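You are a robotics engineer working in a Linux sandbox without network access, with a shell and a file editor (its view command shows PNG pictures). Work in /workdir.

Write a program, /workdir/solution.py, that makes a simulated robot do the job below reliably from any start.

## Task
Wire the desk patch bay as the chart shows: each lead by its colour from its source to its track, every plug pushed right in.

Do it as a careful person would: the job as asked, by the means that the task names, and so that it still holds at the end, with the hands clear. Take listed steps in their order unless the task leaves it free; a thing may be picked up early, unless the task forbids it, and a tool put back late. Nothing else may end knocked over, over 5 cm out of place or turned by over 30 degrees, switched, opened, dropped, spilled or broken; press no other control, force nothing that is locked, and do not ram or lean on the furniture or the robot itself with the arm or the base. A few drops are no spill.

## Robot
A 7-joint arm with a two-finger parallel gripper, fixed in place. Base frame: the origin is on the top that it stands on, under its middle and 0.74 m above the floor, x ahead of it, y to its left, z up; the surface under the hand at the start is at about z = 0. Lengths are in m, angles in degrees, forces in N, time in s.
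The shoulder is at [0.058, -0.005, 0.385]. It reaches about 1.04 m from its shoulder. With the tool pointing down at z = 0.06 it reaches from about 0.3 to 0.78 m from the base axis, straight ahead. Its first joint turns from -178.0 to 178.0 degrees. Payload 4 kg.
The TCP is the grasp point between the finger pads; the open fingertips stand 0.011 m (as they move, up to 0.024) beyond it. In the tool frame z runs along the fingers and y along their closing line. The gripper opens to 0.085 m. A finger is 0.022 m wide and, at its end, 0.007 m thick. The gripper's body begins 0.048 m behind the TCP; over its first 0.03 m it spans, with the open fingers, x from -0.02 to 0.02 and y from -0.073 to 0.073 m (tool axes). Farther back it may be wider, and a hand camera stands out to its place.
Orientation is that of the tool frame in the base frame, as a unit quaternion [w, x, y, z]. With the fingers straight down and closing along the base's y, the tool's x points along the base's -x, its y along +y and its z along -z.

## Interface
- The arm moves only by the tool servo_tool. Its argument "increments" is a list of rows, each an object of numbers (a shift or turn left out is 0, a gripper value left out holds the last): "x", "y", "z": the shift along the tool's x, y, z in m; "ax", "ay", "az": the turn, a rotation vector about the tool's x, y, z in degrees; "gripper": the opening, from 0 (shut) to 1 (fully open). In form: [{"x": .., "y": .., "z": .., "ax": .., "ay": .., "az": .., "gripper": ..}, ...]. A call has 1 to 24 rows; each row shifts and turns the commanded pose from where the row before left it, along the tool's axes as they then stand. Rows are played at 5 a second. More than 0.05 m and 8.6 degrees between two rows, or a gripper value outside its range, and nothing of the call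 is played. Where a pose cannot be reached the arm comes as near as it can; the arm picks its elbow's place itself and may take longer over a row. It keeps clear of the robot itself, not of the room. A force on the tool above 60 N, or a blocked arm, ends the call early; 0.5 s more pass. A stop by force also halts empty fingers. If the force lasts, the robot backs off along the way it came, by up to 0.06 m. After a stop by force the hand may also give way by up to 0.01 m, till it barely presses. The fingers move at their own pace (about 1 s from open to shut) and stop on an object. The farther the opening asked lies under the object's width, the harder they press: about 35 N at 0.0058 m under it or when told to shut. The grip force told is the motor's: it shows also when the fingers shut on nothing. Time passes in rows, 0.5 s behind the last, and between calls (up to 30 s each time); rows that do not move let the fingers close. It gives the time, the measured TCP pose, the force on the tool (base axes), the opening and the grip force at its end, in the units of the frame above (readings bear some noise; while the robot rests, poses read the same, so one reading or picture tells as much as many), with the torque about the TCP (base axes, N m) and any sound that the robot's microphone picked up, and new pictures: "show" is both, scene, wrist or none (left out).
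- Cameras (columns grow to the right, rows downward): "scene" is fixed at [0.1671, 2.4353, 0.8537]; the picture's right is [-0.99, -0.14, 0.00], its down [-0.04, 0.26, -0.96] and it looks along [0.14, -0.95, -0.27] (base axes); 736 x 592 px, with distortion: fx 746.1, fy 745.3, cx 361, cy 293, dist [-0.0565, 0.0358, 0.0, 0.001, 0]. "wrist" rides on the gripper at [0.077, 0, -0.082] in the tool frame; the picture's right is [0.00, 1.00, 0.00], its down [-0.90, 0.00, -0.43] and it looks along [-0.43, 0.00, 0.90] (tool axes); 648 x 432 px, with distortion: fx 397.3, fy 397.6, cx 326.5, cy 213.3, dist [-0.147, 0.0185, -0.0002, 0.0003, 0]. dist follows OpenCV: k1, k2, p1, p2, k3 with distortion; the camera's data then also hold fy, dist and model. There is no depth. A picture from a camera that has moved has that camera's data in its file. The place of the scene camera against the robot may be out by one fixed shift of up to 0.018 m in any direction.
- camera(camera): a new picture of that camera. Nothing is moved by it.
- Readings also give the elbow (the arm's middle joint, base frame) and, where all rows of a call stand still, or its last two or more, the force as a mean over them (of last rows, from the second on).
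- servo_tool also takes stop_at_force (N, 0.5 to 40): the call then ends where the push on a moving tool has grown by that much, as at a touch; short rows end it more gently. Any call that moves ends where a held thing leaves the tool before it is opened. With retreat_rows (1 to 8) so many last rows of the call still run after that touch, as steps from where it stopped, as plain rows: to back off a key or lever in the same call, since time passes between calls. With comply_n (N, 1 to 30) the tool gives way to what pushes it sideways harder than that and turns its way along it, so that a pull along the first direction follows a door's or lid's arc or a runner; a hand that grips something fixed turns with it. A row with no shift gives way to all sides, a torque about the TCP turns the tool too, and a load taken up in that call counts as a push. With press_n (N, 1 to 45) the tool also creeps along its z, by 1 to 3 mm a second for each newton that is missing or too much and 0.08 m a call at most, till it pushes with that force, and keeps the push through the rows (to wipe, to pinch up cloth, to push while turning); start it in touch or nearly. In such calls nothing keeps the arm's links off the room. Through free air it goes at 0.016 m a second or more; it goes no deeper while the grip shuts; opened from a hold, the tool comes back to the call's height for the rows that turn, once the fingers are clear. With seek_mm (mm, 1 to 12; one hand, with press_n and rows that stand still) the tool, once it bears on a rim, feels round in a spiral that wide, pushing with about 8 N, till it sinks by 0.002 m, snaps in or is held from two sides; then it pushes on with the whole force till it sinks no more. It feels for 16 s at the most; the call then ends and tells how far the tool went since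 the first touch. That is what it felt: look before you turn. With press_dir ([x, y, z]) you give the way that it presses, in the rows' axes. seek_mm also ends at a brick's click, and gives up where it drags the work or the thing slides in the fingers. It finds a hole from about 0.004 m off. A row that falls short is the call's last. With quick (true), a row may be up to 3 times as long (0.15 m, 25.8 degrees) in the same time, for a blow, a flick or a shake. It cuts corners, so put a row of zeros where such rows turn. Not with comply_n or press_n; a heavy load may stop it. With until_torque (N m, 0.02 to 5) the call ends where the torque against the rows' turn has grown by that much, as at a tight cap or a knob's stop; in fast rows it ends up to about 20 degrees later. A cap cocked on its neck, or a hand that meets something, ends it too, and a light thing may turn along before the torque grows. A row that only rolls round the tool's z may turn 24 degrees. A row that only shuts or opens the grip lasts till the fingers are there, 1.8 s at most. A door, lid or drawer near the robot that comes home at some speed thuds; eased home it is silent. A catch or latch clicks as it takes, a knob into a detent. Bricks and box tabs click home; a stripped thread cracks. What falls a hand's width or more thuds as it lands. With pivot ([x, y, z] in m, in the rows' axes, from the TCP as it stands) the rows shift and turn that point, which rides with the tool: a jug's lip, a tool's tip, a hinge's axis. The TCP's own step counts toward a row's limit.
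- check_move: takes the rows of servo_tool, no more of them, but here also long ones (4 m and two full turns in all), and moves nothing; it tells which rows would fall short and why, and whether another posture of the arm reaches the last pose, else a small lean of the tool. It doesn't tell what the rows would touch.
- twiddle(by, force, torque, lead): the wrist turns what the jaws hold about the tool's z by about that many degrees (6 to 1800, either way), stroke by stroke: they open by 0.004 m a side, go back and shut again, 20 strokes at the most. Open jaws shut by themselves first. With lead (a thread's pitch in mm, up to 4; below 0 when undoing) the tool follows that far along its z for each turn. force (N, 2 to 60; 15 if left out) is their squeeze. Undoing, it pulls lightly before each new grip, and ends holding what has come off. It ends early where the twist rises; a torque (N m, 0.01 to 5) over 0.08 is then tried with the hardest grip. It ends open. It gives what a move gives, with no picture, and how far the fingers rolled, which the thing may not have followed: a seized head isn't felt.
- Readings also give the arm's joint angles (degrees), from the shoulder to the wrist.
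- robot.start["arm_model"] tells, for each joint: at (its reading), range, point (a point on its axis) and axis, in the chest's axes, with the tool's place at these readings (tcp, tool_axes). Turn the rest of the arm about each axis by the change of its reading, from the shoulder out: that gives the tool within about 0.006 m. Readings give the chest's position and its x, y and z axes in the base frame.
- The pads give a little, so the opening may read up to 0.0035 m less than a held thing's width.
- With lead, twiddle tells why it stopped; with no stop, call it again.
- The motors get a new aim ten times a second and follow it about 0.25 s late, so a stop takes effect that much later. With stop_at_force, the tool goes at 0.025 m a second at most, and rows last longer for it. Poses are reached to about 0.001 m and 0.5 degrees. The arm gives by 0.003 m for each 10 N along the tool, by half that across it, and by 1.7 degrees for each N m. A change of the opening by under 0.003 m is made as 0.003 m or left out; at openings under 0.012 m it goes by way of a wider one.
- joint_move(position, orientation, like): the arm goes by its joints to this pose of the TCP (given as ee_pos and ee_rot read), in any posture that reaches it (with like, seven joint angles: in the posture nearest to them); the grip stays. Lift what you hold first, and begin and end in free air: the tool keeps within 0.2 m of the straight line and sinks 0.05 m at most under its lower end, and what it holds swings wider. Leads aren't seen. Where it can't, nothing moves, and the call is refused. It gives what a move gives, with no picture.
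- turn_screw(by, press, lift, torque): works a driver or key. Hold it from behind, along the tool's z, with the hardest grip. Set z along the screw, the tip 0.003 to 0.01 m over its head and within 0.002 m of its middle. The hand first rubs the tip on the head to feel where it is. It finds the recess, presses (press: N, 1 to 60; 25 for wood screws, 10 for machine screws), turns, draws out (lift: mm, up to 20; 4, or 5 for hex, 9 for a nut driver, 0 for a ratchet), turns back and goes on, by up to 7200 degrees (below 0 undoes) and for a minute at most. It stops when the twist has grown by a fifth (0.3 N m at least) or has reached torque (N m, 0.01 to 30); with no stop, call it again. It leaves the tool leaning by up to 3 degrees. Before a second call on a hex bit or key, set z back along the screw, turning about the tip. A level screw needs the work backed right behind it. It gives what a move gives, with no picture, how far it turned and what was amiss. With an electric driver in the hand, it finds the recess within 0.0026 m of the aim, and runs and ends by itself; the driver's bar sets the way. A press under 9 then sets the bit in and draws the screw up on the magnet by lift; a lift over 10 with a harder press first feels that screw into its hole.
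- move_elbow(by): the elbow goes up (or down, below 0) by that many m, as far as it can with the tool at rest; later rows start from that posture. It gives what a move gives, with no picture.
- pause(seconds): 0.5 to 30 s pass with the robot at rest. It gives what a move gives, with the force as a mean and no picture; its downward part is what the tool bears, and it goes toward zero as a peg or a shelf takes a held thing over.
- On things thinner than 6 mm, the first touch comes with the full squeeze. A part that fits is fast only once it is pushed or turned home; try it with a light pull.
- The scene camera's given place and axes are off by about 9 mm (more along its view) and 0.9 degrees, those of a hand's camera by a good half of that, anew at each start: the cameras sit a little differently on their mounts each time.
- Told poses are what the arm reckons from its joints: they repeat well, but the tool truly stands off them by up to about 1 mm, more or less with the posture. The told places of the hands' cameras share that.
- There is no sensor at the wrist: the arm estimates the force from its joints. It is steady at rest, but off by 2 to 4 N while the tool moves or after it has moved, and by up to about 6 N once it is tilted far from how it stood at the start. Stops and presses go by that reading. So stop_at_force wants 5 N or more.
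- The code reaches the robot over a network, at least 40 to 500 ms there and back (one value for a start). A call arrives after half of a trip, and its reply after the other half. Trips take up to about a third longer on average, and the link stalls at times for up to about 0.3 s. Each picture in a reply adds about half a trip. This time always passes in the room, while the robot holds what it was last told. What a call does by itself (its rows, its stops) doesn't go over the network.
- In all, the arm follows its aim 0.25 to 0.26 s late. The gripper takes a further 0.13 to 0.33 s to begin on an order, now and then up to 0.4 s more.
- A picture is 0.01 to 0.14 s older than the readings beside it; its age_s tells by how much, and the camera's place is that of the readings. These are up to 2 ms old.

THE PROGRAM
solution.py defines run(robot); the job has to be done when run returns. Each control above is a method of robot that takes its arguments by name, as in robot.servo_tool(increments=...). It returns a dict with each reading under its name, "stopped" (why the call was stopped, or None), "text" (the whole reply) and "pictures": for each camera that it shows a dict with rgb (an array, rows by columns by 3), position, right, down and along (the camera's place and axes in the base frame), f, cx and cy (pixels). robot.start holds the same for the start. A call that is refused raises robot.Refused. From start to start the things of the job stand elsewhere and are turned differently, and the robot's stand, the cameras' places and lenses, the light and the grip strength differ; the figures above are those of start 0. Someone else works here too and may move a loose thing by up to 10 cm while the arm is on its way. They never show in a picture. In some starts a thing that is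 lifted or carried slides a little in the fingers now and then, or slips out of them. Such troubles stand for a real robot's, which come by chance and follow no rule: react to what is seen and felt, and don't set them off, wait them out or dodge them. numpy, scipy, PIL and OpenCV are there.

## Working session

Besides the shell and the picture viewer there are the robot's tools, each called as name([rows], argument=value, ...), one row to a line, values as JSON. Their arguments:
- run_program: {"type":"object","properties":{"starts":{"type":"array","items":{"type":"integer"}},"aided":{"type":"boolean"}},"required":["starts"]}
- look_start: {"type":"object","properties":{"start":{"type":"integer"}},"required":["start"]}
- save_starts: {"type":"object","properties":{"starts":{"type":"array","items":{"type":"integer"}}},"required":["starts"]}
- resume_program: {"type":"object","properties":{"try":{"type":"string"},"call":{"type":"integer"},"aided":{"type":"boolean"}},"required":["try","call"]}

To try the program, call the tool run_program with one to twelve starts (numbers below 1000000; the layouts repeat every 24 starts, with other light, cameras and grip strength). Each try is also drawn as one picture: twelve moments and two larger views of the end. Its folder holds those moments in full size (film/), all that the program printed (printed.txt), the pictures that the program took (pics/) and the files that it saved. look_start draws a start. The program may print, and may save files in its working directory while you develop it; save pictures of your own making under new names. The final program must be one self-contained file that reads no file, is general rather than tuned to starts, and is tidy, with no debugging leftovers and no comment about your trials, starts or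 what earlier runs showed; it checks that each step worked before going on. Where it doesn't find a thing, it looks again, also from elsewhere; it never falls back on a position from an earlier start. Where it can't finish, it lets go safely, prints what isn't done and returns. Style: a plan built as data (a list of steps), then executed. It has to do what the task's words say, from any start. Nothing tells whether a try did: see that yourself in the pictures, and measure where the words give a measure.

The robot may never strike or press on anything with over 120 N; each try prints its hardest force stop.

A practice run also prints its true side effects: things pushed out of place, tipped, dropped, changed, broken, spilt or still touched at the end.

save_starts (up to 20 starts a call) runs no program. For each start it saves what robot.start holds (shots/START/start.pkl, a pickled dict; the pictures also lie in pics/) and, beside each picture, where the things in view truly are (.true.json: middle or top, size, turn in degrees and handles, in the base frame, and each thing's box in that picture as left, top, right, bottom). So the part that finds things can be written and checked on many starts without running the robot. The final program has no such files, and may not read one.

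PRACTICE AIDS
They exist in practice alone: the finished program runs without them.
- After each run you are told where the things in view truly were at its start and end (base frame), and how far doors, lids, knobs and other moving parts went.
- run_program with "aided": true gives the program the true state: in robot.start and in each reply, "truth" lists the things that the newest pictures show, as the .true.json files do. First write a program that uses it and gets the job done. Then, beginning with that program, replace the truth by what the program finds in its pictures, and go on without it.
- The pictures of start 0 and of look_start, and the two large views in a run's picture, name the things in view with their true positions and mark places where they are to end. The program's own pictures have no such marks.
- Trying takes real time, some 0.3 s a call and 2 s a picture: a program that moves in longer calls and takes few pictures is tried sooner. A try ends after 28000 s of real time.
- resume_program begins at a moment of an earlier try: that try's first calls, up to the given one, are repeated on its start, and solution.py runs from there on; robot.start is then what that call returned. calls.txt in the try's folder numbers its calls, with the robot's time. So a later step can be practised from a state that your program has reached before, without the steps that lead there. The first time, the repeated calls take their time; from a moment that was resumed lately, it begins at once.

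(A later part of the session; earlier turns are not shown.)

View /workdir/v/a.png

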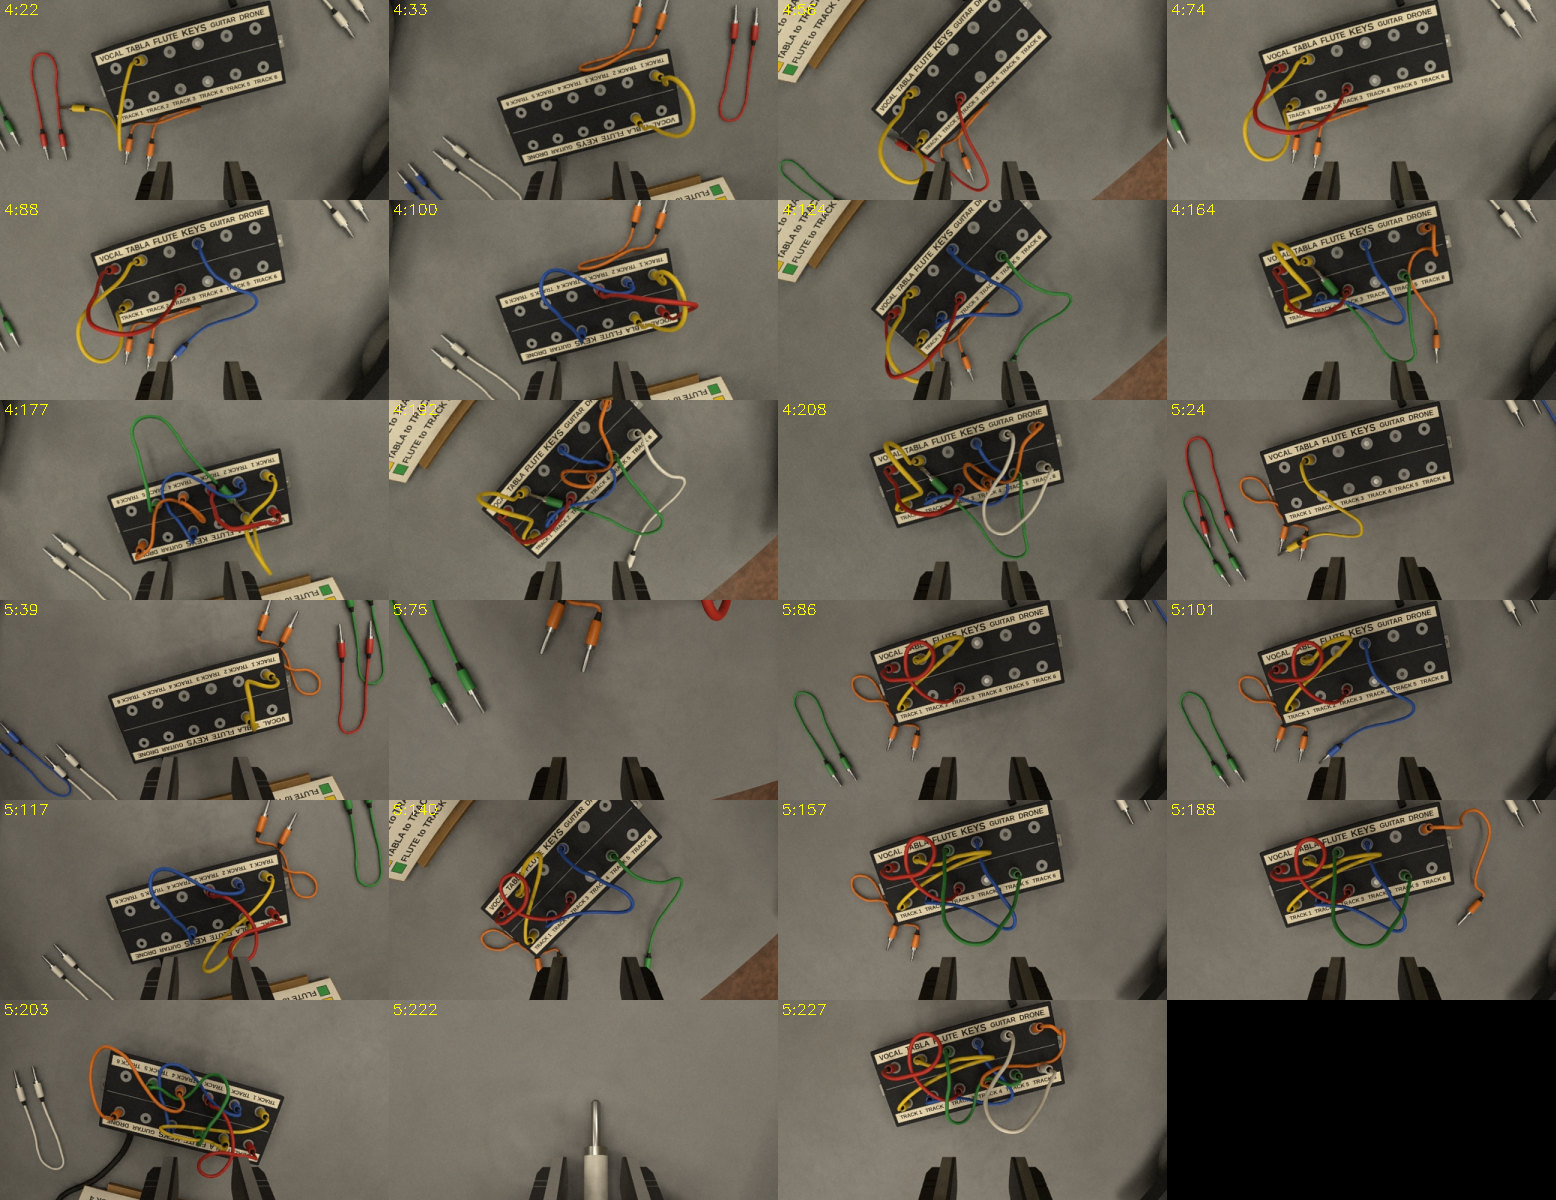

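```bash
cd /workdir && ls && wc -l src/*.py && cat src/a_geom.py src/b_arm.py
```

```text
__pycache__
build.sh
core.py
dev.py
e1.py
e2.py
e3.py
e4.py
e5.py
e6.py
e7.py
ed.py
ev.sh
exp0.py
exp1.py
exp2.py
exp3.py
exp4.py
exp5.py
exp6.py
exp7.py
exp8.py
exp_base.py
fin.py
kin0.py
lay.py
layouts.pkl
lg.sh
lib0.py
mont.py
p1.py
p2.py
p3.py
p4.py
p5.py
p6.py
p7.py
pics
rr.py
runs
shots
solution.py
src
src_v1
src_v2
src_v3
start0
sv.py
t1.py
t10.py
t11.py
t12.py
t13.py
t14.py
t15.py
t16.py
t17.py
t18.py
t19.py
t2.py
t20.py
t21.py
t22.py
t23.py
t24.py
t25.py
t26.py
t27.py
t28.py
t29.py
t3.py
t30.py
t31.py
t4.py
t5.py
t6.py
t7.py
t8.py
t9.py
trace.py
v
  212 src/a_geom.py
  267 src/b_arm.py
  136 src/c_bay.py
   58 src/d_chart.py
  299 src/e_sight.py
  222 src/g_room.py
  354 src/h_plan.py
  419 src/i_job.py
 1967 total
"""Wires the desk patch bay as its chart shows, with the hand camera alone."""
import itertools

import cv2
import numpy as np
from scipy import ndimage
from scipy.optimize import least_squares, linear_sum_assignment
from scipy.spatial import cKDTree
from scipy.spatial.transform import Rotation

UP = np.array([0.0, 0.0, 1.0])


# ---------------------------------------------------------------- geometry

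def unit(v):
    v = np.asarray(v, float)
    return v / np.maximum(np.linalg.norm(v, axis=-1, keepdims=True), 1e-12)


def flat(v):
    return np.asarray(v, float) * [1.0, 1.0, 0.0]


def heading(degrees):
    a = np.radians(degrees)
    return np.stack([np.cos(a), np.sin(a), np.zeros_like(a)], -1)


def bearing(v):
    return np.degrees(np.arctan2(v[..., 1], v[..., 0]))


def wrap(degrees):
    return (degrees + 180.0) % 360.0 - 180.0


def between(a, b):
    return np.degrees(np.arccos(np.clip(np.sum(unit(a) * unit(b), -1), -1.0, 1.0)))


def turn(axis, degrees):
    return Rotation.from_rotvec(unit(axis) * np.radians(degrees)).as_matrix()


def axes(z, x_hint):
    """Rotation matrices with the given z and with x as near to x_hint as it can be."""
    z = unit(z)
    x = unit(x_hint - z * np.sum(z * x_hint, -1, keepdims=True))
    z = np.broadcast_to(z, x.shape)
    return np.stack([x, np.cross(z, x), z], -1)


class Pose:
    """A place p and axes R (as columns) in the base frame."""

    def __init__(self, p, R):
        self.p, self.R = np.asarray(p, float), np.asarray(R, float)

    def __matmul__(self, other):
        return Pose(self.p + self.R @ other.p, self.R @ other.R)

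    def __add__(self, shift):
        return Pose(self.p + shift, self.R)

    def inverse(self):
        return Pose(-self.R.T @ self.p, self.R.T)

    def out(self, points):
        return np.asarray(points, float) @ self.R.T + self.p

    def into(self, points):
        return (np.asarray(points, float) - self.p) @ self.R

    def angle_to(self, other):
        return np.degrees(np.arccos(np.clip((np.sum(self.R * other.R) - 1) / 2, -1.0, 1.0)))

    def toward(self, other, step, angle):
        """Evenly spaced poses from here (left out) to other, at most step and angle apart."""
        count = int(max(1, np.ceil(np.linalg.norm(other.p - self.p) / step),
                        np.ceil(self.angle_to(other) / angle)))
        parts = np.arange(1, count + 1)[:, None] / count
        spins = Rotation.from_rotvec(parts * Rotation.from_matrix(self.R.T @ other.R).as_rotvec())
        return [Pose(self.p + t * (other.p - self.p), self.R @ r)
                for t, r in zip(parts, spins.as_matrix())]


def along_path(poses, step, angle):
    """The poses of a path, its first included, filled in to the given spacing."""
    return [poses[0]] + [p for a, b in zip(poses, poses[1:]) for p in a.toward(b, step, angle)]


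def stacked(poses):
    return np.array([q.p for q in poses]), np.array([q.R for q in poses])


class Box:
    def __init__(self, low, high, pose=None):
        low, high = np.array(low, float), np.array(high, float)
        self.middle, self.half = (low + high) / 2, np.abs(high - low) / 2
        self.pose = pose or Pose(np.zeros(3), np.eye(3))

    def distance(self, points):
        over = np.abs(self.pose.into(points) - self.middle) - self.half
        return np.linalg.norm(np.maximum(over, 0), axis=-1) + np.minimum(over.max(-1), 0)

    def edges(self, spacing):
        """Points along the twelve edges."""
        ticks = [np.linspace(-1, 1, int(np.ceil(2 * h / spacing)) + 1) for h in self.half]
        grid = np.array(list(itertools.product(*ticks)))
        grid = grid[(np.abs(grid) == 1).sum(1) >= 2]
        return self.pose.out(self.middle + grid * self.half)

    def hides(self, eye, points):
        """Whether the box lies on the way from eye to each of the points."""
        start = self.pose.into(eye) - self.middle
        way = self.pose.into(points) - self.middle - start
        way = np.where(np.abs(way) < 1e-9, 1e-9, way)
        a, b = (-self.half - start) / way, (self.half - start) / way
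        near, far = np.minimum(a, b).max(-1), np.maximum(a, b).min(-1)
        return (near < far) & (far > 0) & (near < 1)


# ---------------------------------------------------------------- pictures

class Lens:
    """The hand camera: its optics, and how it truly sits against its told place."""

    def __init__(self, picture, tool):
        self.focal = np.array([picture["f"], picture.get("fy", picture["f"])], float)
        self.centre = np.array([picture["cx"], picture["cy"]], float)
        self.dist = np.array(picture.get("dist", np.zeros(5)), float)
        self.size = np.array(picture["rgb"].shape[1::-1])
        self.told_mount = tool.inverse() @ self.told(picture)
        self.error = Pose(np.zeros(3), np.eye(3))

    @staticmethod
    def told(picture):
        R = np.column_stack([picture["right"], picture["down"], picture["along"]])
        return Pose(picture["position"], Rotation.from_matrix(R).as_matrix())

    @property
    def mount(self):
        return self.told_mount @ self.error

    def pixels(self, points):
        """Pixels of points in the camera's frame; those behind or far aside land off the picture."""
        depth = np.maximum(points[..., 2], 1e-4)
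        x, y = points[..., 0] / depth, points[..., 1] / depth
        r2 = x * x + y * y
        k1, k2, p1, p2, k3 = self.dist
        gain = 1 + r2 * (k1 + r2 * (k2 + r2 * k3))
        bent = np.stack([x * gain + 2 * p1 * x * y + p2 * (r2 + 2 * x * x),
                         y * gain + p1 * (r2 + 2 * y * y) + 2 * p2 * x * y], -1)
        return np.where(r2[..., None] < 3.0, bent * self.focal + self.centre, -1e3)

    def rays(self, pixels):
        """Directions in the camera's frame, scaled to a depth of one."""
        pixels = np.asarray(pixels, float)
        matrix = np.diag([*self.focal, 1.0])
        matrix[:2, 2] = self.centre
        xy = cv2.undistortPointsIter(pixels.reshape(-1, 1, 2), matrix, self.dist, None, None,
                                     (cv2.TERM_CRITERIA_COUNT, 20, 0)).reshape(pixels.shape)
        return np.concatenate([xy, np.ones_like(xy[..., :1])], -1)

    def holds(self, pixels, border=0):
        return np.all((pixels >= border) & (pixels <= self.size - 1 - border), -1)


def sample(image, pixels):
    """The image's values at any array of pixels, interpolated."""
    pixels = np.asarray(pixels, np.float32)
    rows = pixels.reshape(-1, pixels.shape[-2] if pixels.ndim > 2 else 1, 2)
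    parts = [cv2.remap(image, rows[i:i + 30000], None, cv2.INTER_LINEAR)
             for i in range(0, len(rows), 30000)]
    return np.concatenate(parts).reshape(pixels.shape[:-1] + image.shape[2:])


class View:
    """One picture of the hand camera."""

    def __init__(self, lens, picture, tool, gap):
        self.lens, self.tool, self.gap = lens, tool, gap
        self.told = lens.told(picture)
        self.image = np.array(picture["rgb"], np.uint8)
        self.grey = self.rgb.mean(2)
        self.layers = {}

    @property
    def rgb(self):
        return self.image.astype(np.float32)

    @property
    def camera(self):
        return self.told @ self.lens.error

    def pixels(self, points):
        return self.lens.pixels(self.camera.into(points))

    def rays(self, pixels):
        return self.lens.rays(pixels) @ self.camera.R.T

    def on_level(self, pixels, z):
        eye, rays = self.camera.p, self.rays(pixels)
        return eye + rays * (z - eye[2]) / np.minimum(rays[..., 2:], -1e-3)


def level_grid(frame, xs, ys, z=0.0):
    """A grid of points in a frame's x-y plane, with rows along y."""
    x, y = np.meshgrid(xs, ys)
    return frame.out(np.stack([x, y, np.full_like(x, z)], -1))


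# ---------------------------------------------------------------- the robot

FULL_GAP = 0.085
PAD_HALF = 0.011
PAD_END = 0.025


class Halted(Exception):
    """A step did not work; it may be tried again."""


def hand_boxes(gap):
    """The hand's shape in the tool frame at an opening, the two pads first."""
    g = gap / 2
    end = PAD_END - 0.057 * (1 - np.sqrt(1 - ((g - 0.006) / 0.057) ** 2))
    back = end - PAD_END
    sides = [((-PAD_HALF, g, end - 0.037), (PAD_HALF, g + 0.007, end)),
             ((-0.009, g + 0.007, end - 0.04), (0.009, g + 0.013, end - 0.006)),
             ((-0.015, g, back - 0.036), (0.015, g + 0.031, back - 0.013)),
             ((-0.019, g, -0.078), (0.019, 0.062 + g / 4, back - 0.036))]
    boxes = [Box(np.multiply(low, (1, s, 1)), np.multiply(high, (1, s, 1)))
             for low, high in sides for s in (1, -1)]
    camera = Pose((0.08, 0, -0.092), turn((0, 1, 0), -25.5))
    return boxes + [Box((-0.019, -0.043, -0.1), (0.019, 0.043, -0.048)),
                    Box((-0.056, -0.018, -0.121), (-0.03, 0.018, -0.082)),
                    Box((-0.016, -0.022, -0.021), (0.016, 0.022, 0.019), camera),
                    Box((-0.06, -0.008, -0.005), (0, 0.008, 0.005), camera),
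                    Box((0.03, -0.05, -0.166), (0.079, 0.05, -0.141)),
                    Box((-0.038, -0.026, -0.26), (0.038, 0.026, -0.1)),
                    Box((-0.026, -0.038, -0.26), (0.026, 0.038, -0.1)),
                    Box((-0.046, -0.046, -0.355), (0.046, 0.046, -0.26))]


class Joints:
    """A close model of the arm: a ball joint, an elbow and another ball joint."""

    SWIVELS = np.arange(-60.0, 61.0, 10.0)

    def __init__(self, start):
        model = start["arm_model"]
        points = np.array(model["point"]) + start["chest position"]
        tcp = np.array(model["tcp"]) + start["chest position"]
        self.shoulder = np.append(points[0, :2], points[1, 2])
        self.upper, self.lower, self.hand = (
            np.linalg.norm(a - b) for a, b in
            ((points[3], points[1]), (points[5], points[3]), (tcp, points[5])))
        self.low, self.high = np.array(model["range"], float).T
        self.at, self.axes, self.points = np.array(model["at"], float), unit(model["axis"]), points
        self.tool = Pose(tcp, np.transpose(model["tool_axes"]))

    def slack(self, q):
        return np.minimum(q - self.low, self.high - q)

    def chain(self, q):
        """At these joint angles: the tool's pose, the elbow's height, and how each joint moves them."""
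        spins = Rotation.from_rotvec(self.axes * (q - self.at)[:, None], degrees=True).as_matrix()
        links = [Pose(point - spin @ point, spin) for point, spin in zip(self.points, spins)]
        links = list(itertools.accumulate(links, Pose.__matmul__))
        tool, (p, R) = links[-1] @ self.tool, stacked(links)
        ways, points = np.einsum("nij,knj->kni", R, [self.axes, self.points])
        points += p
        effect = np.hstack([np.cross(ways, tool.p - points) / self.hand, ways]).T
        lift = np.cross(ways, points[3] - points)[:, 2] * (np.arange(7) < 3)
        return tool, points[3, 2], effect, lift

    def step(self, q, pose, urge=0.0):
        """Joint angles nearer to a pose, clear of their ends, and by urge with a higher elbow."""
        tool, _, effect, lift = self.chain(q)
        spin = Rotation.from_matrix(pose.R @ tool.R.T).as_rotvec()
        miss = np.append((pose.p - tool.p) / self.hand, spin)
        inverse = effect.T @ np.linalg.inv(effect @ effect.T + 1e-3 * np.eye(6))
        ends = np.sign((self.low + self.high) / 2 - q) * np.maximum(30 - self.slack(q), 0)
        drift = ends * (0.1 + urge / 2) + lift * urge * 120
        return q + np.degrees(inverse @ miss) + drift - inverse @ effect @ drift, np.linalg.norm(miss)

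    def relaxed(self, q):
        """The posture with the elbow raised if it has sunk to one side, and by how much."""
        pose, height, *_ = self.chain(q)
        better = q
        for _ in range(15):
            better = self.step(better, pose, 1.0)[0]
        gain = self.chain(better)[1] - height
        return (better, gain) if gain > 0.015 else (q, 0.0)

    def leg(self, q, poses):
        """How many steps of a path may be made before the posture is seen to again."""
        motion = np.cumsum([a.angle_to(b) + 150 * np.linalg.norm(a.p - b.p)
                            for a, b in zip(poses, poses[1:])])
        return int(np.clip(np.sum(motion < min(self.slack(q)[[4, 6]].min() + 20, 110)), 3, 24))

    def can_track(self, q, path):
        """Whether the joints, moving as little as they can, follow a path from a posture."""
        poses = along_path(path, 0.03, 7)
        while len(poses) > 1:
            q = self.relaxed(q)[0]
            count = self.leg(q, poses)
            for pose in poses[1:count + 1]:
                q, miss = self.step(self.step(q, pose)[0], pose)
                if miss > 0.04 or self.slack(q).min() < 3 or q[3] < 19:
                    return False
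            poses = poses[count:]
        return True

    def solve(self, p, R):
        """Joint angles by pose, elbow swivel and wrist flip, and the reach to spare by pose."""
        span = p - self.hand * R[:, :, 2] - self.shoulder
        length = np.linalg.norm(span, axis=1)
        spare = self.upper + self.lower - length
        line = unit(span)
        length = np.clip(length, self.upper - self.lower + 1e-3, self.upper + self.lower - 1e-4)
        ahead = (self.upper ** 2 - self.lower ** 2 + length ** 2) / (2 * length)
        above = unit(UP - line * line[:, 2:])
        swivel = np.radians(self.SWIVELS)[None, :, None]
        aside = above[:, None] * np.cos(swivel) + np.cross(line, above)[:, None] * np.sin(swivel)
        elbow = (line * ahead[:, None])[:, None] + aside * np.sqrt(
            self.upper ** 2 - ahead ** 2)[:, None, None]
        upper, lower = unit(elbow), unit((line * length[:, None])[:, None] - elbow)
        hinge = unit(np.cross(upper, lower))
        lean = np.where(np.sum(flat(upper) * np.cross(hinge, UP), -1) < 0, -1.0, 1.0)
        q1 = bearing(upper * lean[..., None])
        q2 = lean * between(upper, UP)
        pivot = heading(q1 + 90)
        q3 = np.degrees(np.arctan2(np.sum(np.cross(hinge, pivot) * upper, -1),
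                                   np.sum(hinge * pivot, -1)))
        forearm = np.stack([np.cross(hinge, lower), hinge, lower], -2)
        wrist = forearm @ (R * [-1.0, -1.0, 1.0])[:, None]
        q5 = -np.degrees(np.arctan2(wrist[..., 1, 2], wrist[..., 0, 2]))
        q6 = np.degrees(np.arccos(np.clip(wrist[..., 2, 2], -1, 1)))
        q7 = -np.degrees(np.arctan2(wrist[..., 2, 1], -wrist[..., 2, 0]))
        arm = [q1, q2, q3, between(upper, lower)]
        return np.stack([np.stack(arm + [q5, q6, q7], -1),
                         np.stack(arm + [wrap(q5 + 180), -q6, wrap(q7 + 180)], -1)], 2), spare

    def ease(self, p, R):
        """How comfortably each pose is reached, in degrees to spare; below zero it is not."""
        q, spare = self.solve(p, R)
        slack = self.slack(q)[..., 0, [1, 3, 5]].min(-1)
        slack = (slack - np.maximum(np.abs(self.SWIVELS) - 30, 0) / 3).max(1)
        return np.min([slack - 3, (spare - 0.012) * 1000, self.forward(q) - 6], 0)

    def forward(self, q):
        """By pose: how far the upper arm leans toward the hand. Past upright the shoulder winds up."""
        return q[:, len(self.SWIVELS) // 2, 0, 1]

    def costs(self, p, R):
        """The joint angles and their cost, by pose, swivel and flip; 100 or more is out of reach."""
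        q, spare = self.solve(p, R)
        slack = self.slack(q)
        stretch = (np.maximum(1 - spare / 0.06, 0) ** 2 + np.maximum(1.5 - self.forward(q) / 12, 0) ** 2
                   + 100.0 * ((spare < 0.012) | (self.forward(q) < 3)))
        return q, (np.sum(np.maximum(1 - slack / [40, 20, 40, 15, 60, 20, 60], 0) ** 2, -1)
                   + (self.SWIVELS[:, None] / 60) ** 2 + stretch[:, None, None]
                   + np.maximum(1 - np.abs(q[..., 5]) / 20, 0) ** 2 + 100.0 * (slack.min(-1) < 3))

    def strain(self, p, R, flipped=None):
        """By pose: the cost of its best posture, with a little more for a flip of the wrist."""
        cost = self.costs(p, R)[1].min(1)
        if flipped is not None:
            cost[:, int(not flipped)] += 1.0
        return cost.min(1)

    def postures(self, path):
        """Yields postures at a path's first pose from which the joints can follow it."""
        q, cost = self.costs(*stacked(path[:1]))
        q, cost, kinds = q.reshape(-1, 7), (cost + [0.0, 1.0]).ravel(), set()
        for k in np.argsort(cost)[:np.sum(cost < 100)]:
            kind = (q[k, 5] > 0, q[k, 6] > 0)
            if kind not in kinds:
                kinds.add(kind)
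                if self.can_track(q[k], path):
                    yield q[k]

    def manage(self, path):
        return next(self.postures(path), None) is not None


class Arm:
    """Moves the tool by poses in the base frame, and takes the hand camera's pictures."""

    def __init__(self, robot):
        self.robot = robot
        self.note(robot.start)
        self.joints = Joints(robot.start)
        self.lens = Lens(robot.start["pictures"]["wrist"], self.pose)

    def note(self, reply):
        w, x, y, z = reply["ee_rot"]
        self.pose = Pose(reply["ee_pos"], Rotation.from_quat([x, y, z, w]).as_matrix())
        self.gap = reply["finger_gap"]
        self.force = np.array(reply["wrist_force"], float)
        self.angles = np.array(reply["joint angles"], float)
        return reply

    @staticmethod
    def rows(poses):
        rows = []
        for a, b in zip(poses, poses[1:]):
            step = a.inverse() @ b
            values = [*step.p, *Rotation.from_matrix(step.R).as_rotvec(degrees=True)]
            rows.append(dict(zip(("x", "y", "z", "ax", "ay", "az"), map(float, values))))
        return rows

    def servo(self, rows, **options):
        return self.note(self.robot.servo_tool(increments=rows, **options))

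    def follow(self, path, step=0.04, angle=8.0):
        """Goes through the poses with the elbow kept up; False if the arm falls short of them."""
        poses = along_path([self.pose, *path], step, angle)
        far, misses = len(poses) > 8, 0
        while len(poses) > 1 and misses < 3:
            rise = self.joints.relaxed(self.angles)[1] if far else 0.0
            if rise:
                self.note(self.robot.move_elbow(by=float(rise)))
            count = self.joints.leg(self.angles, poses)
            leg = poses[:count + 1]
            stopped = self.servo(self.rows(leg))["stopped"]
            if stopped:
                raise Halted(f"a move was stopped: {stopped}")
            apart = [np.linalg.norm(self.pose.p - pose.p) / 0.015 + self.pose.angle_to(pose) / 5 for pose in leg]
            if apart[-1] < 1.5:
                poses = poses[count:]
            else:
                misses += 1
                poses = along_path([self.pose, *poses[min(np.argmin(apart) + 1, len(poses) - 1):]], step, angle)
        return misses < 3

    def move(self, path, **options):
        if not self.follow(path, **options):
            raise Halted("the arm fell short of its way")

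    def shift(self, by, step=0.01, **options):
        """Shifts the commanded pose, which under load is not the measured one."""
        return self.servo(self.rows(along_path([self.pose, self.pose + by], step, 8))[:24], **options)

    def can_follow(self, path):
        if not self.joints.can_track(self.angles, [self.pose, *path]):
            return False
        poses = along_path([self.pose, *path], 0.5, 90)
        while len(poses) > 25:
            detours = [a.angle_to(b) + 200 * np.linalg.norm(a.p - b.p) for a, b in zip(poses, poses[2:])]
            del poses[1 + int(np.argmin(detours))]
        return "robot's body" not in self.robot.check_move(increments=self.rows(poses))["text"]

    def swing(self, pose, posture):
        """Goes by the joints to a pose in a posture."""
        x, y, z, w = Rotation.from_matrix(pose.R).as_quat().tolist()
        like = np.clip(posture, self.joints.low, self.joints.high).tolist()
        try:
            self.note(self.robot.joint_move(position=pose.p.tolist(), orientation=[w, x, y, z],
                                            like=like))
        except self.robot.Refused:
            return False
        return True

    def open_to(self, gap):
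        return self.servo([{"gripper": float(np.clip(gap / FULL_GAP, 0, 1))}])

    def look(self, wait=1):
        reply = self.servo([{"x": 0.0}] * wait, show="wrist")
        return View(self.lens, reply["pictures"]["wrist"], self.pose, self.gap)

    def aimed(self, eye, target, up):
        """The tool's pose that puts the camera at eye, on target, with up at the picture's top."""
        down, left, along = axes(np.subtract(target, eye), -np.asarray(up, float)).T
        return Pose(eye, np.column_stack([-left, down, along])) @ self.lens.mount.inverse()
```

```bash
cd /workdir && cat src/h_plan.py
```

```text
# ---------------------------------------------------------------- grips and carries

OPEN = 0.028
RELEASE = 0.024
HOVER = 0.012
REST = 0.245
LEAN = 45.0
PLUG_ANGLES = (30, 35, 40, 45, 50, 55)


def plug_bite(height):
    """How far the pads reach past a plug's axis: to the ground if that is near."""
    return max(height - 0.0006, 0.0057) if height < 0.014 else 0.008


class Grip:
    """A tool pose that pinches a plug or a piece of cable, and what it costs."""

    def __init__(self, plug, side, angle, bite, flip=False, radius=PLUG_RADIUS):
        """The hand comes from `side`, at `angle` to the plug, and reaches `bite` past its axis."""
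        sin, cos = np.sin(np.radians(angle)), np.cos(np.radians(angle))
        R = axes(plug.way * cos - side * sin, plug.way * sin + side * cos)
        corner = np.array([-PAD_HALF * np.sign(cos), 0.0, PAD_END])
        p = plug.at(-0.005 * np.sign(cos)) - side * bite - R @ corner
        self.pose = Pose(p, R * [-1, -1, 1] if flip else R)
        self.plug, self.side, self.angle, self.bite, self.flip = plug, side, angle, bite, flip
        self.held = plug.moved(self.pose.inverse())
        self.radius, self.cost, self.to_plugs = radius, 0.0, None

    @property
    def before(self):
        return self.pose + (self.side * 0.04 - self.pose.R[:, 2] * 0.03)

    @property
    def lifted(self):
        return self.pose + UP * 0.06

    @property
    def drop_height(self):
        """How high the held thing's middle is let go, with all of it just over the table."""
        return max(self.radius, self.bite) + 0.003 + TIP * abs(self.plug.way[2])

    def fitted(self, plug):
        """The same grip for a corrected plug."""
        side = unit(self.side - plug.way * (self.side @ plug.way))
        bite = plug_bite(plug.middle[2]) if plug.middle[2] < 0.02 else self.bite
        return Grip(plug, side, self.angle, bite, self.flip)


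def held_at(angle):
    """A plug in the tool's frame, as a grip at this angle takes it off the table."""
    return Grip(Plug(UP, heading(0.0)), UP, angle, plug_bite(PLUG_RADIUS)).held


def upright(held, facing, tip, lean=0.0):
    """The tool's pose that holds a plug straight down, the fingers leaning toward `facing`.

    With lean, the plug's boot is tipped toward `facing`, so that the cable hangs on that side.
    """
    R = (turn(np.cross(UP, facing), lean) @ axes(-UP, -facing)
         @ axes(held.way, np.array([1.0, 0.0, -1.0])).T)
    return Pose(tip - R @ held.at(TIP), R)


def wrapping(facing, way):
    """The cost of a cable that leaves the hand this way: behind the fingers it winds round them."""
    return (np.maximum(between(facing, way) - 60, 0) / 30) ** 2


class Planner:
    """Chooses grips and paths.

    Its directions are in degrees round the bay: 0 is the end where the robot stands, 90 the back.
    """

    CELL = 0.005
    REST_WAYS = (235, 245, 255, 265, 275)

    def __init__(self, room, sight):
        self.room, self.sight = room, sight
        self.joints, self.bay = room.arm.joints, sight.bay
        self.side = np.sign(self.bay.into(self.joints.shoulder)[0])
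        self.known, self.shunned = {}, []
        self.taken = None

    def way(self, degrees):
        return (heading(degrees) * [self.side, 1, 1]) @ self.bay.R.T

    def spot(self, x, y):
        """The place on the table that is x toward the robot's end and y toward the back."""
        return flat(self.bay.p) + np.multiply.outer(x, self.way(0.0)) + np.multiply.outer(y, self.way(90.0))

    def mouth(self, socket):
        return self.bay.out(SOCKETS[socket])

    def nearness(self, socket):
        return self.side * socket[1], socket[0] == TRACK

    def leading(self, plugs, pieces):
        """The plugs whose cable curls so that the other plug will come to lie straight and far out."""
        others = [plug.middle for plug in plugs + pieces]
        return [plug for plug in plugs
                if self.side * np.cross(plug.way, np.mean(others, 0) - plug.middle)[2] > 0.004]

    def map_table(self, views, but):
        ticks = np.arange(-0.75, 0.75, self.CELL)
        self.taken = ~self.sight.bare(views, level_grid(self.bay, ticks, ticks, 0.002 - BAY_HEIGHT), but)
        self.known.clear()

    def clutter(self, points):
        """Whether anything but bare table is under these points."""
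        cells = np.clip(np.rint((self.bay.into(points) + 0.75) / self.CELL), 0, len(self.taken) - 1)
        return self.taken[cells[..., 1].astype(int), cells[..., 0].astype(int)] | (
            PLATE.distance(flat(points) + UP * 0.08) < 0.03)

    def strip(self, start, way, length, width):
        """The share of a strip of the table that is not bare."""
        return self.clutter(level_grid(Pose(start, axes(UP, way)), np.arange(0.0, length, 0.007),
                                       np.arange(-width / 2, width / 2, 0.007))).mean()

    def crowding(self, p, R, gap, margin, but=None):
        """By pose: a cost for what is near the hand, and 100 or more for what is in its way."""
        room = self.room
        fingers, body = room.clearance(p, R, gap)
        pegs = room.distances(p, R, gap, [v for k, v in room.pegs.items() if k != but]).min(1) - PLUG_RADIUS
        return (100.0 * ((fingers < margin) | (body < 0.008) | (pegs < 0.003))
                + ramp(body, 0.03, 0.008) + ramp(pegs, 0.012, 0.003) + room.brush(p, R, gap))

    def priced(self, grips, gap, views):
        """The grips that can be taken, the cheapest first."""
        if not grips:
            return []
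        p, R = stacked([grip.pose for grip in grips])
        before = stacked([grip.before for grip in grips])[0]
        cost = np.maximum(self.joints.strain(p, R), self.joints.strain(before, R)) + [g.cost for g in grips]
        keep = np.argsort(cost)[:min(np.sum(cost < 100), 400)]
        if not len(keep):
            return []
        grips, p, R, before, cost = [grips[k] for k in keep], p[keep], R[keep], before[keep], cost[keep]
        cost += self.crowding(p, R, gap, 0.0003) + self.crowding(before, R, gap, 0.003) / 2
        ends = np.array(list(itertools.product((-PAD_HALF, 0.0, PAD_HALF), (-0.007, 0.0, 0.007), (-1, 1))))
        ends = np.column_stack([ends[:, 0], ends[:, 2] * (gap / 2 + 0.004 + ends[:, 1]), np.full(18, PAD_END)])
        ends = ends @ R.transpose(0, 2, 1) + p[:, None]
        cost += 100.0 * (ends[..., 2].min(1) < -0.0015)
        if views:
            low = ends[..., 2] < 0.012
            cost += 3 * np.sum(~self.sight.bare(views, flat(ends) + UP * 0.002) & low, 1) / (low.sum(1) + 0.1)
        for pose in self.shunned:
            cost += 3.0 * ((np.linalg.norm(p - pose.p, axis=1) < 0.02) & (R[:, :, 2] @ pose.R[:, 2] > 0.9))
        for grip, value in zip(grips, cost):
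            grip.cost = value
        return sorted((grip for grip in grips if grip.cost < 50), key=lambda grip: grip.cost)

    def plug_grips(self, plug, views, angles=PLUG_ANGLES, flips=(False,)):
        top = axes(plug.way, UP + 1e-3)[:, 0]
        height = plug.middle[2] - self.sight.ground(plug.middle)
        rolls = (0,) if height < 0.014 else np.arange(-180, 180, 20)
        grips = [Grip(plug, turn(plug.way, roll) @ top, angle, plug_bite(height), flip)
                 for roll, angle, flip in itertools.product(rolls, angles, flips)]
        return self.priced([grip for grip in grips if grip.pose.R[2, 2] < -0.3], OPEN, views)

    def any_grips(self, plugs, pieces, views):
        """Grips that are good enough to move a lead: on a plug from any side, or on the cable."""
        angles, flips = range(30, 151, 15), (False, True)
        grips = []
        for piece, skew, angle, flip in itertools.product(pieces, range(-36, 37, 18), angles, flips):
            skewed = Plug(piece.middle, turn(UP, skew) @ piece.way)
            grips.append(Grip(skewed, UP, angle, CABLE_RADIUS + 0.001, flip, CABLE_RADIUS))
            grips[-1].cost = 1.5 + abs(angle - 90) / 60 + (skew / 36) ** 2 + 2 * (1 - piece.score)
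            grips[-1].to_plugs = flat(np.mean([plug.middle for plug in plugs], 0) - piece.middle)
        grips = self.priced(grips, OPEN, views)
        grips += [grip for plug in plugs for grip in self.plug_grips(plug, views, angles, flips)]
        return sorted(grips, key=lambda grip: grip.cost)

    def entries(self, socket, held):
        """By direction that the fingers face: the cost of holding a plug over a socket."""
        facings = np.arange(5, 360, 10)
        p, R = stacked([upright(held, facing, self.mouth(socket)) for facing in self.way(facings)])
        cost = np.maximum(self.joints.strain(p - UP * SHAFT, R), self.joints.strain(p + UP * 0.06, R))
        cost += self.crowding(p - UP * SHAFT, R, RELEASE, 0.001, socket)
        cost += np.mean([self.crowding(p + UP * rise, R, RELEASE, 0.001, socket) for rise in (0.0, 0.04)], 0)
        return dict(zip(facings.tolist(), cost))

    def recalled(self, work, *details):
        """The result of some work, kept until the room changes."""
        if (work, details) not in self.known:
            self.known[work, details] = work(*details)
        return self.known[work, details]

    def usual_entries(self, socket, angle):
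        return self.entries(socket, held_at(angle))

    def carry_cost(self, held, path):
        """The cost of what is near the hand and its plug on a path, and of the arm's strain."""
        p, R = stacked(along_path(path, 0.03, 15))
        plug = held.at(np.linspace(0.0, TIP, 4)) @ R.transpose(0, 2, 1) + p[:, None]
        near = cKDTree(np.concatenate([[UP * 9.0], *self.room.cords.values()])).query(plug)[0].min(1)
        return (self.crowding(p, R, 2 * PLUG_RADIUS, 0.003).max() + self.joints.strain(p, R).max()
                + ramp(near, 0.02, 0.005).sum() / 2)

    # ---- a lead's first plug

    def rest(self, socket, degrees):
        """A lead's second plug as it waits on the table, in this direction from the first."""
        return Plug(flat(self.mouth(socket)) + self.way(degrees) * REST + UP * PLUG_RADIUS, self.way(degrees - 8.0))

    def patch(self, socket, degrees):
        """Points on the table that should be bare for a plug to wait there."""
        rest = self.rest(socket, degrees)
        return level_grid(Pose(flat(rest.middle), axes(UP, rest.way)), np.arange(-0.05, 0.07, 0.004),
                          np.arange(-0.044, 0.045, 0.004), CABLE_RADIUS)

    def second_cost(self, ends, degrees):
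        plans = self.to_second(self.rest(ends[0], degrees), (), ends, 1)
        return min([plan[0] for plan in plans] + [15.0])

    def rest_cost(self, ends, degrees):
        """The cost of going on from a rest, where the plug may lie a little askew."""
        costs = [self.recalled(self.second_cost, ends, degrees + off) for off in (-10, 0, 10)]
        return np.dot(costs, (0.25, 0.5, 0.25)) + ((degrees - 255) / 25) ** 2

    def first_choices(self, ends, entries):
        """(cost, direction of the rest, direction that the fingers face) for a lead's first plug."""
        return [min((self.rest_cost(ends, degrees) + cost + (wrap(facing - degrees) / 30) ** 2, degrees, facing)
                    for facing, cost in entries.items()) for degrees in self.REST_WAYS]

    def laying(self, held, socket, degrees, facing):
        """Paths that lay the dangling plug down at its rest, and end over the held one's socket."""
        mouth, hang = self.mouth(socket), self.way(degrees + 150.0)
        over = flat(mouth) + self.way(degrees + 25.0) * 0.24 - hang * 0.11
        down = self.room.eased([upright(held, hang, over + UP * z, LEAN) for z in (0.32, 0.25, 0.12)])
        end = [upright(held, facing, mouth + UP * rise) for rise in (0.045, HOVER)]
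        for stops in ([(0.5, 75, 34)], [(0.2, 85, 40), (0.5, 10, 34)]):
            inward = [upright(held, self.way(degrees + yaw), over + (flat(mouth) - over) * part + UP * 0.105, lean)
                      for part, yaw, lean in stops]
            yield down + self.room.eased(inward) + end

    def to_first(self, ends, angle, held=None):
        """(cost, rest, facing, path) for a lead's first plug, the cheapest first."""
        socket, plans = ends[0], []
        entries = self.entries(socket, held) if held else self.recalled(self.usual_entries, socket, angle)
        held = held or held_at(angle)
        for cost, degrees, facing in self.first_choices(ends, entries):
            cost += 30 * self.clutter(self.patch(socket, degrees)).mean()
            for k, path in enumerate(self.laying(held, socket, degrees, self.way(facing))):
                plans.append((cost + self.carry_cost(held, path[:-1]) + 0.5 * k, self.rest(socket, degrees),
                              self.way(facing), path))
        plans.sort(key=lambda plan: plan[0])
        return list(itertools.islice((plan for plan in plans if plan[0] < 50 and self.joints.manage(plan[3])), 3))

    # ---- a lead's second plug

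    def descent(self, held, mouth, facing, top, aside):
        """From the carrying height down beside a socket, and in from the side as the plug comes upright."""
        beside = mouth - facing * aside
        return [*self.room.eased([upright(held, facing, flat(beside) + UP * top, LEAN),
                                  upright(held, facing, flat(beside) + UP * min(top - 0.02, 0.12), LEAN / 3)]),
                upright(held, facing, beside + UP * (HOVER + 0.008), aside * 200),
                upright(held, facing, mouth + UP * HOVER)]

    def orbits(self, start, goal, anchor, height):
        """(cost, path) that take a tethered plug round its anchor toward goal, the hand upright.

        The cost is that of the twist that this puts into the cable.
        """
        anchor = flat(self.mouth(anchor))
        first, last = flat(start.p) - anchor, flat(goal.p) - anchor
        yaw = bearing(start.R[:, 1]) + 90
        turned = wrap(bearing(goal.R[:, 1]) + 90 - bearing(last) - yaw + bearing(first))
        widest = np.interp(height, (0.14, 0.26), (0.2, 0.12))
        radii = (min(np.linalg.norm(first), widest), widest - 0.04, min(np.linalg.norm(last), widest))
        swing = wrap(bearing(last) - bearing(first))
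        for swing in [swing] + [swing - 360 * np.sign(swing)] * bool(abs(swing) > 120):
            path = [Pose(anchor + heading(bearing(first) + swing * t) * np.interp(t, (0, 0.4, 1), radii)
                         + UP * max(height - 0.04 * (t == 0), start.p[2]),
                         axes(-UP, heading(yaw + (swing + turned) * t))) for t in np.arange(6) / 6]
            yield (((turned - swing) / 120) ** 2,
                   [start + (UP * 0.04 - unit(first) * 0.01), *self.room.eased(path)])

    def crossings(self, start, held, first, second, facing):
        """(cost, path) that take a tethered plug over the cables to its socket, the cheapest first."""
        options = []
        for top, aside in itertools.product((0.1, 0.135, 0.17, 0.205), (0.04, 0.01)):
            descent = self.descent(held, self.mouth(second), facing, top, aside)
            for cost, path in self.orbits(start, descent[0], first, top + 0.045):
                cost += self.carry_cost(held, path + descent[:3]) + 8 * top - 20 * aside
                options.append((cost, path + descent))
        return sorted((option for option in options if option[0] < 50), key=lambda option: option[0])

    def to_second(self, plug, views, ends, count=5):
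        """(cost, grip, facing, path) for a lead's second plug, the cheapest first."""
        first, second = ends
        home = self.mouth(first) - self.mouth(second)
        inward = self.way(90.0 if second[0] == TRACK else 270.0)
        pairs = []
        for grip in self.plug_grips(plug, views):
            entries = [(cost + wrapping(self.way(degrees), home) + between(self.way(degrees), inward) / 45, degrees)
                       for degrees, cost in self.recalled(self.usual_entries, second, grip.angle).items()]
            grip.cost += wrapping(np.cross(UP, grip.pose.R[:, 1]), flat(plug.middle - self.mouth(first)))
            pairs += [(grip.cost + cost + abs(grip.angle - 40) / 30, grip, self.way(degrees))
                      for cost, degrees in sorted(entries)[:4] if cost < 30]
        plans = []
        for cost, grip, facing in sorted(pairs, key=lambda pair: pair[0])[:16]:
            for extra, path in self.crossings(grip.pose, grip.held, first, second, facing)[:4]:
                if self.joints.manage([grip.before, grip.pose, *path]):
                    plans.append((cost + extra, grip, facing, path))
                    break
            if len(plans) == count:
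                break
        return sorted(plans, key=lambda plan: plan[0])

    def returns(self, start, grip, ends):
        """Paths that lay a tethered plug back at a rest, the cheapest first."""
        anchor, options = ends[0], []
        for degrees, height in itertools.product(self.REST_WAYS[::2], (0.12, 0.17, 0.23)):
            rest = self.rest(anchor, degrees)
            laid = Grip(rest, UP, grip.angle, 0.0, grip.flip).pose + UP * 0.002
            above = laid + (UP * 0.05 - rest.way * 0.02)
            there = self.rest_cost(ends, degrees)
            for cost, path in self.orbits(start, laid, anchor, height):
                path += [above, laid]
                options.append((there + cost / 3 + self.carry_cost(grip.held, path) + 4 * height, path))
        return [path for cost, path in sorted(options, key=lambda option: option[0]) if cost < 50]

    # ---- a whole lead

    def lanes(self, grip, aside=False):
        """Paths that set a gripped lead down as it lay, where a plug is then easily taken.

        With aside, it has to be off the part of the table where second plugs wait.
        """
        by_plug = grip.radius == PLUG_RADIUS
        ahead, span = (grip.plug.way, 0.0) if by_plug else (grip.to_plugs, np.linalg.norm(grip.to_plugs))
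        ends = self.spot(*np.meshgrid(np.arange(-0.48, 0.49, 0.04), np.arange(-0.32, 0.17, 0.03))).reshape(-1, 3)
        ends = ends[~self.clutter(ends[:, None] + 0.05 * heading(np.arange(0.0, 360.0, 30.0))).any(1)]
        front = Box((-0.21, -0.33, -0.1), (0.16, -0.1, 0.1), Pose(self.spot(0, 0), self.bay.R * [self.side, 1, 1]))
        lanes = []
        for way in self.way(np.arange(0.0, 360.0, 15.0)):
            spin = turn(UP, bearing(way) - bearing(ahead))
            laid = Pose(spin @ (grip.pose.p - grip.plug.middle) + UP * grip.drop_height - way * span,
                        spin @ grip.pose.R)
            down = [laid + (way * max(span, 0.13) + UP * z) for z in (0.35, 0.3 - span / 2)] + [laid]
            later = [Grip(Plug(UP * PLUG_RADIUS, turn(UP, skew) @ way), UP, 40, 0.0057) for skew in (-20, 20)]
            poses = down + [grip.pose for grip in later] + [grip.before for grip in later]
            strain = np.max([self.joints.strain(ends + q.p, np.tile(q.R, (len(ends), 1, 1))) for q in poses], 0)
            for end, cost in zip(ends[strain < 4], strain[strain < 4]):
                cost += 30 * self.strip(end + way * 0.07, -way, 0.27, 0.13) + between(way, self.way(210.0)) / 60
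                cost += np.linalg.norm(end - self.spot(-0.1, -0.23)) / 0.2
                cost += aside * 60 * ramp(front.distance(end - np.outer((-0.05, 0.06, 0.17), way)), 0.04, -0.06).mean()
                lanes.append((cost, [pose + end for pose in poses]))
        lanes = [(cost + self.crowding(*stacked(poses), OPEN, 0.0003).max(), poses[:3])
                 for cost, poses in sorted(lanes, key=lambda lane: lane[0])[:150]]
        return [path for cost, path in sorted(lanes, key=lambda lane: lane[0]) if cost < 50]
```

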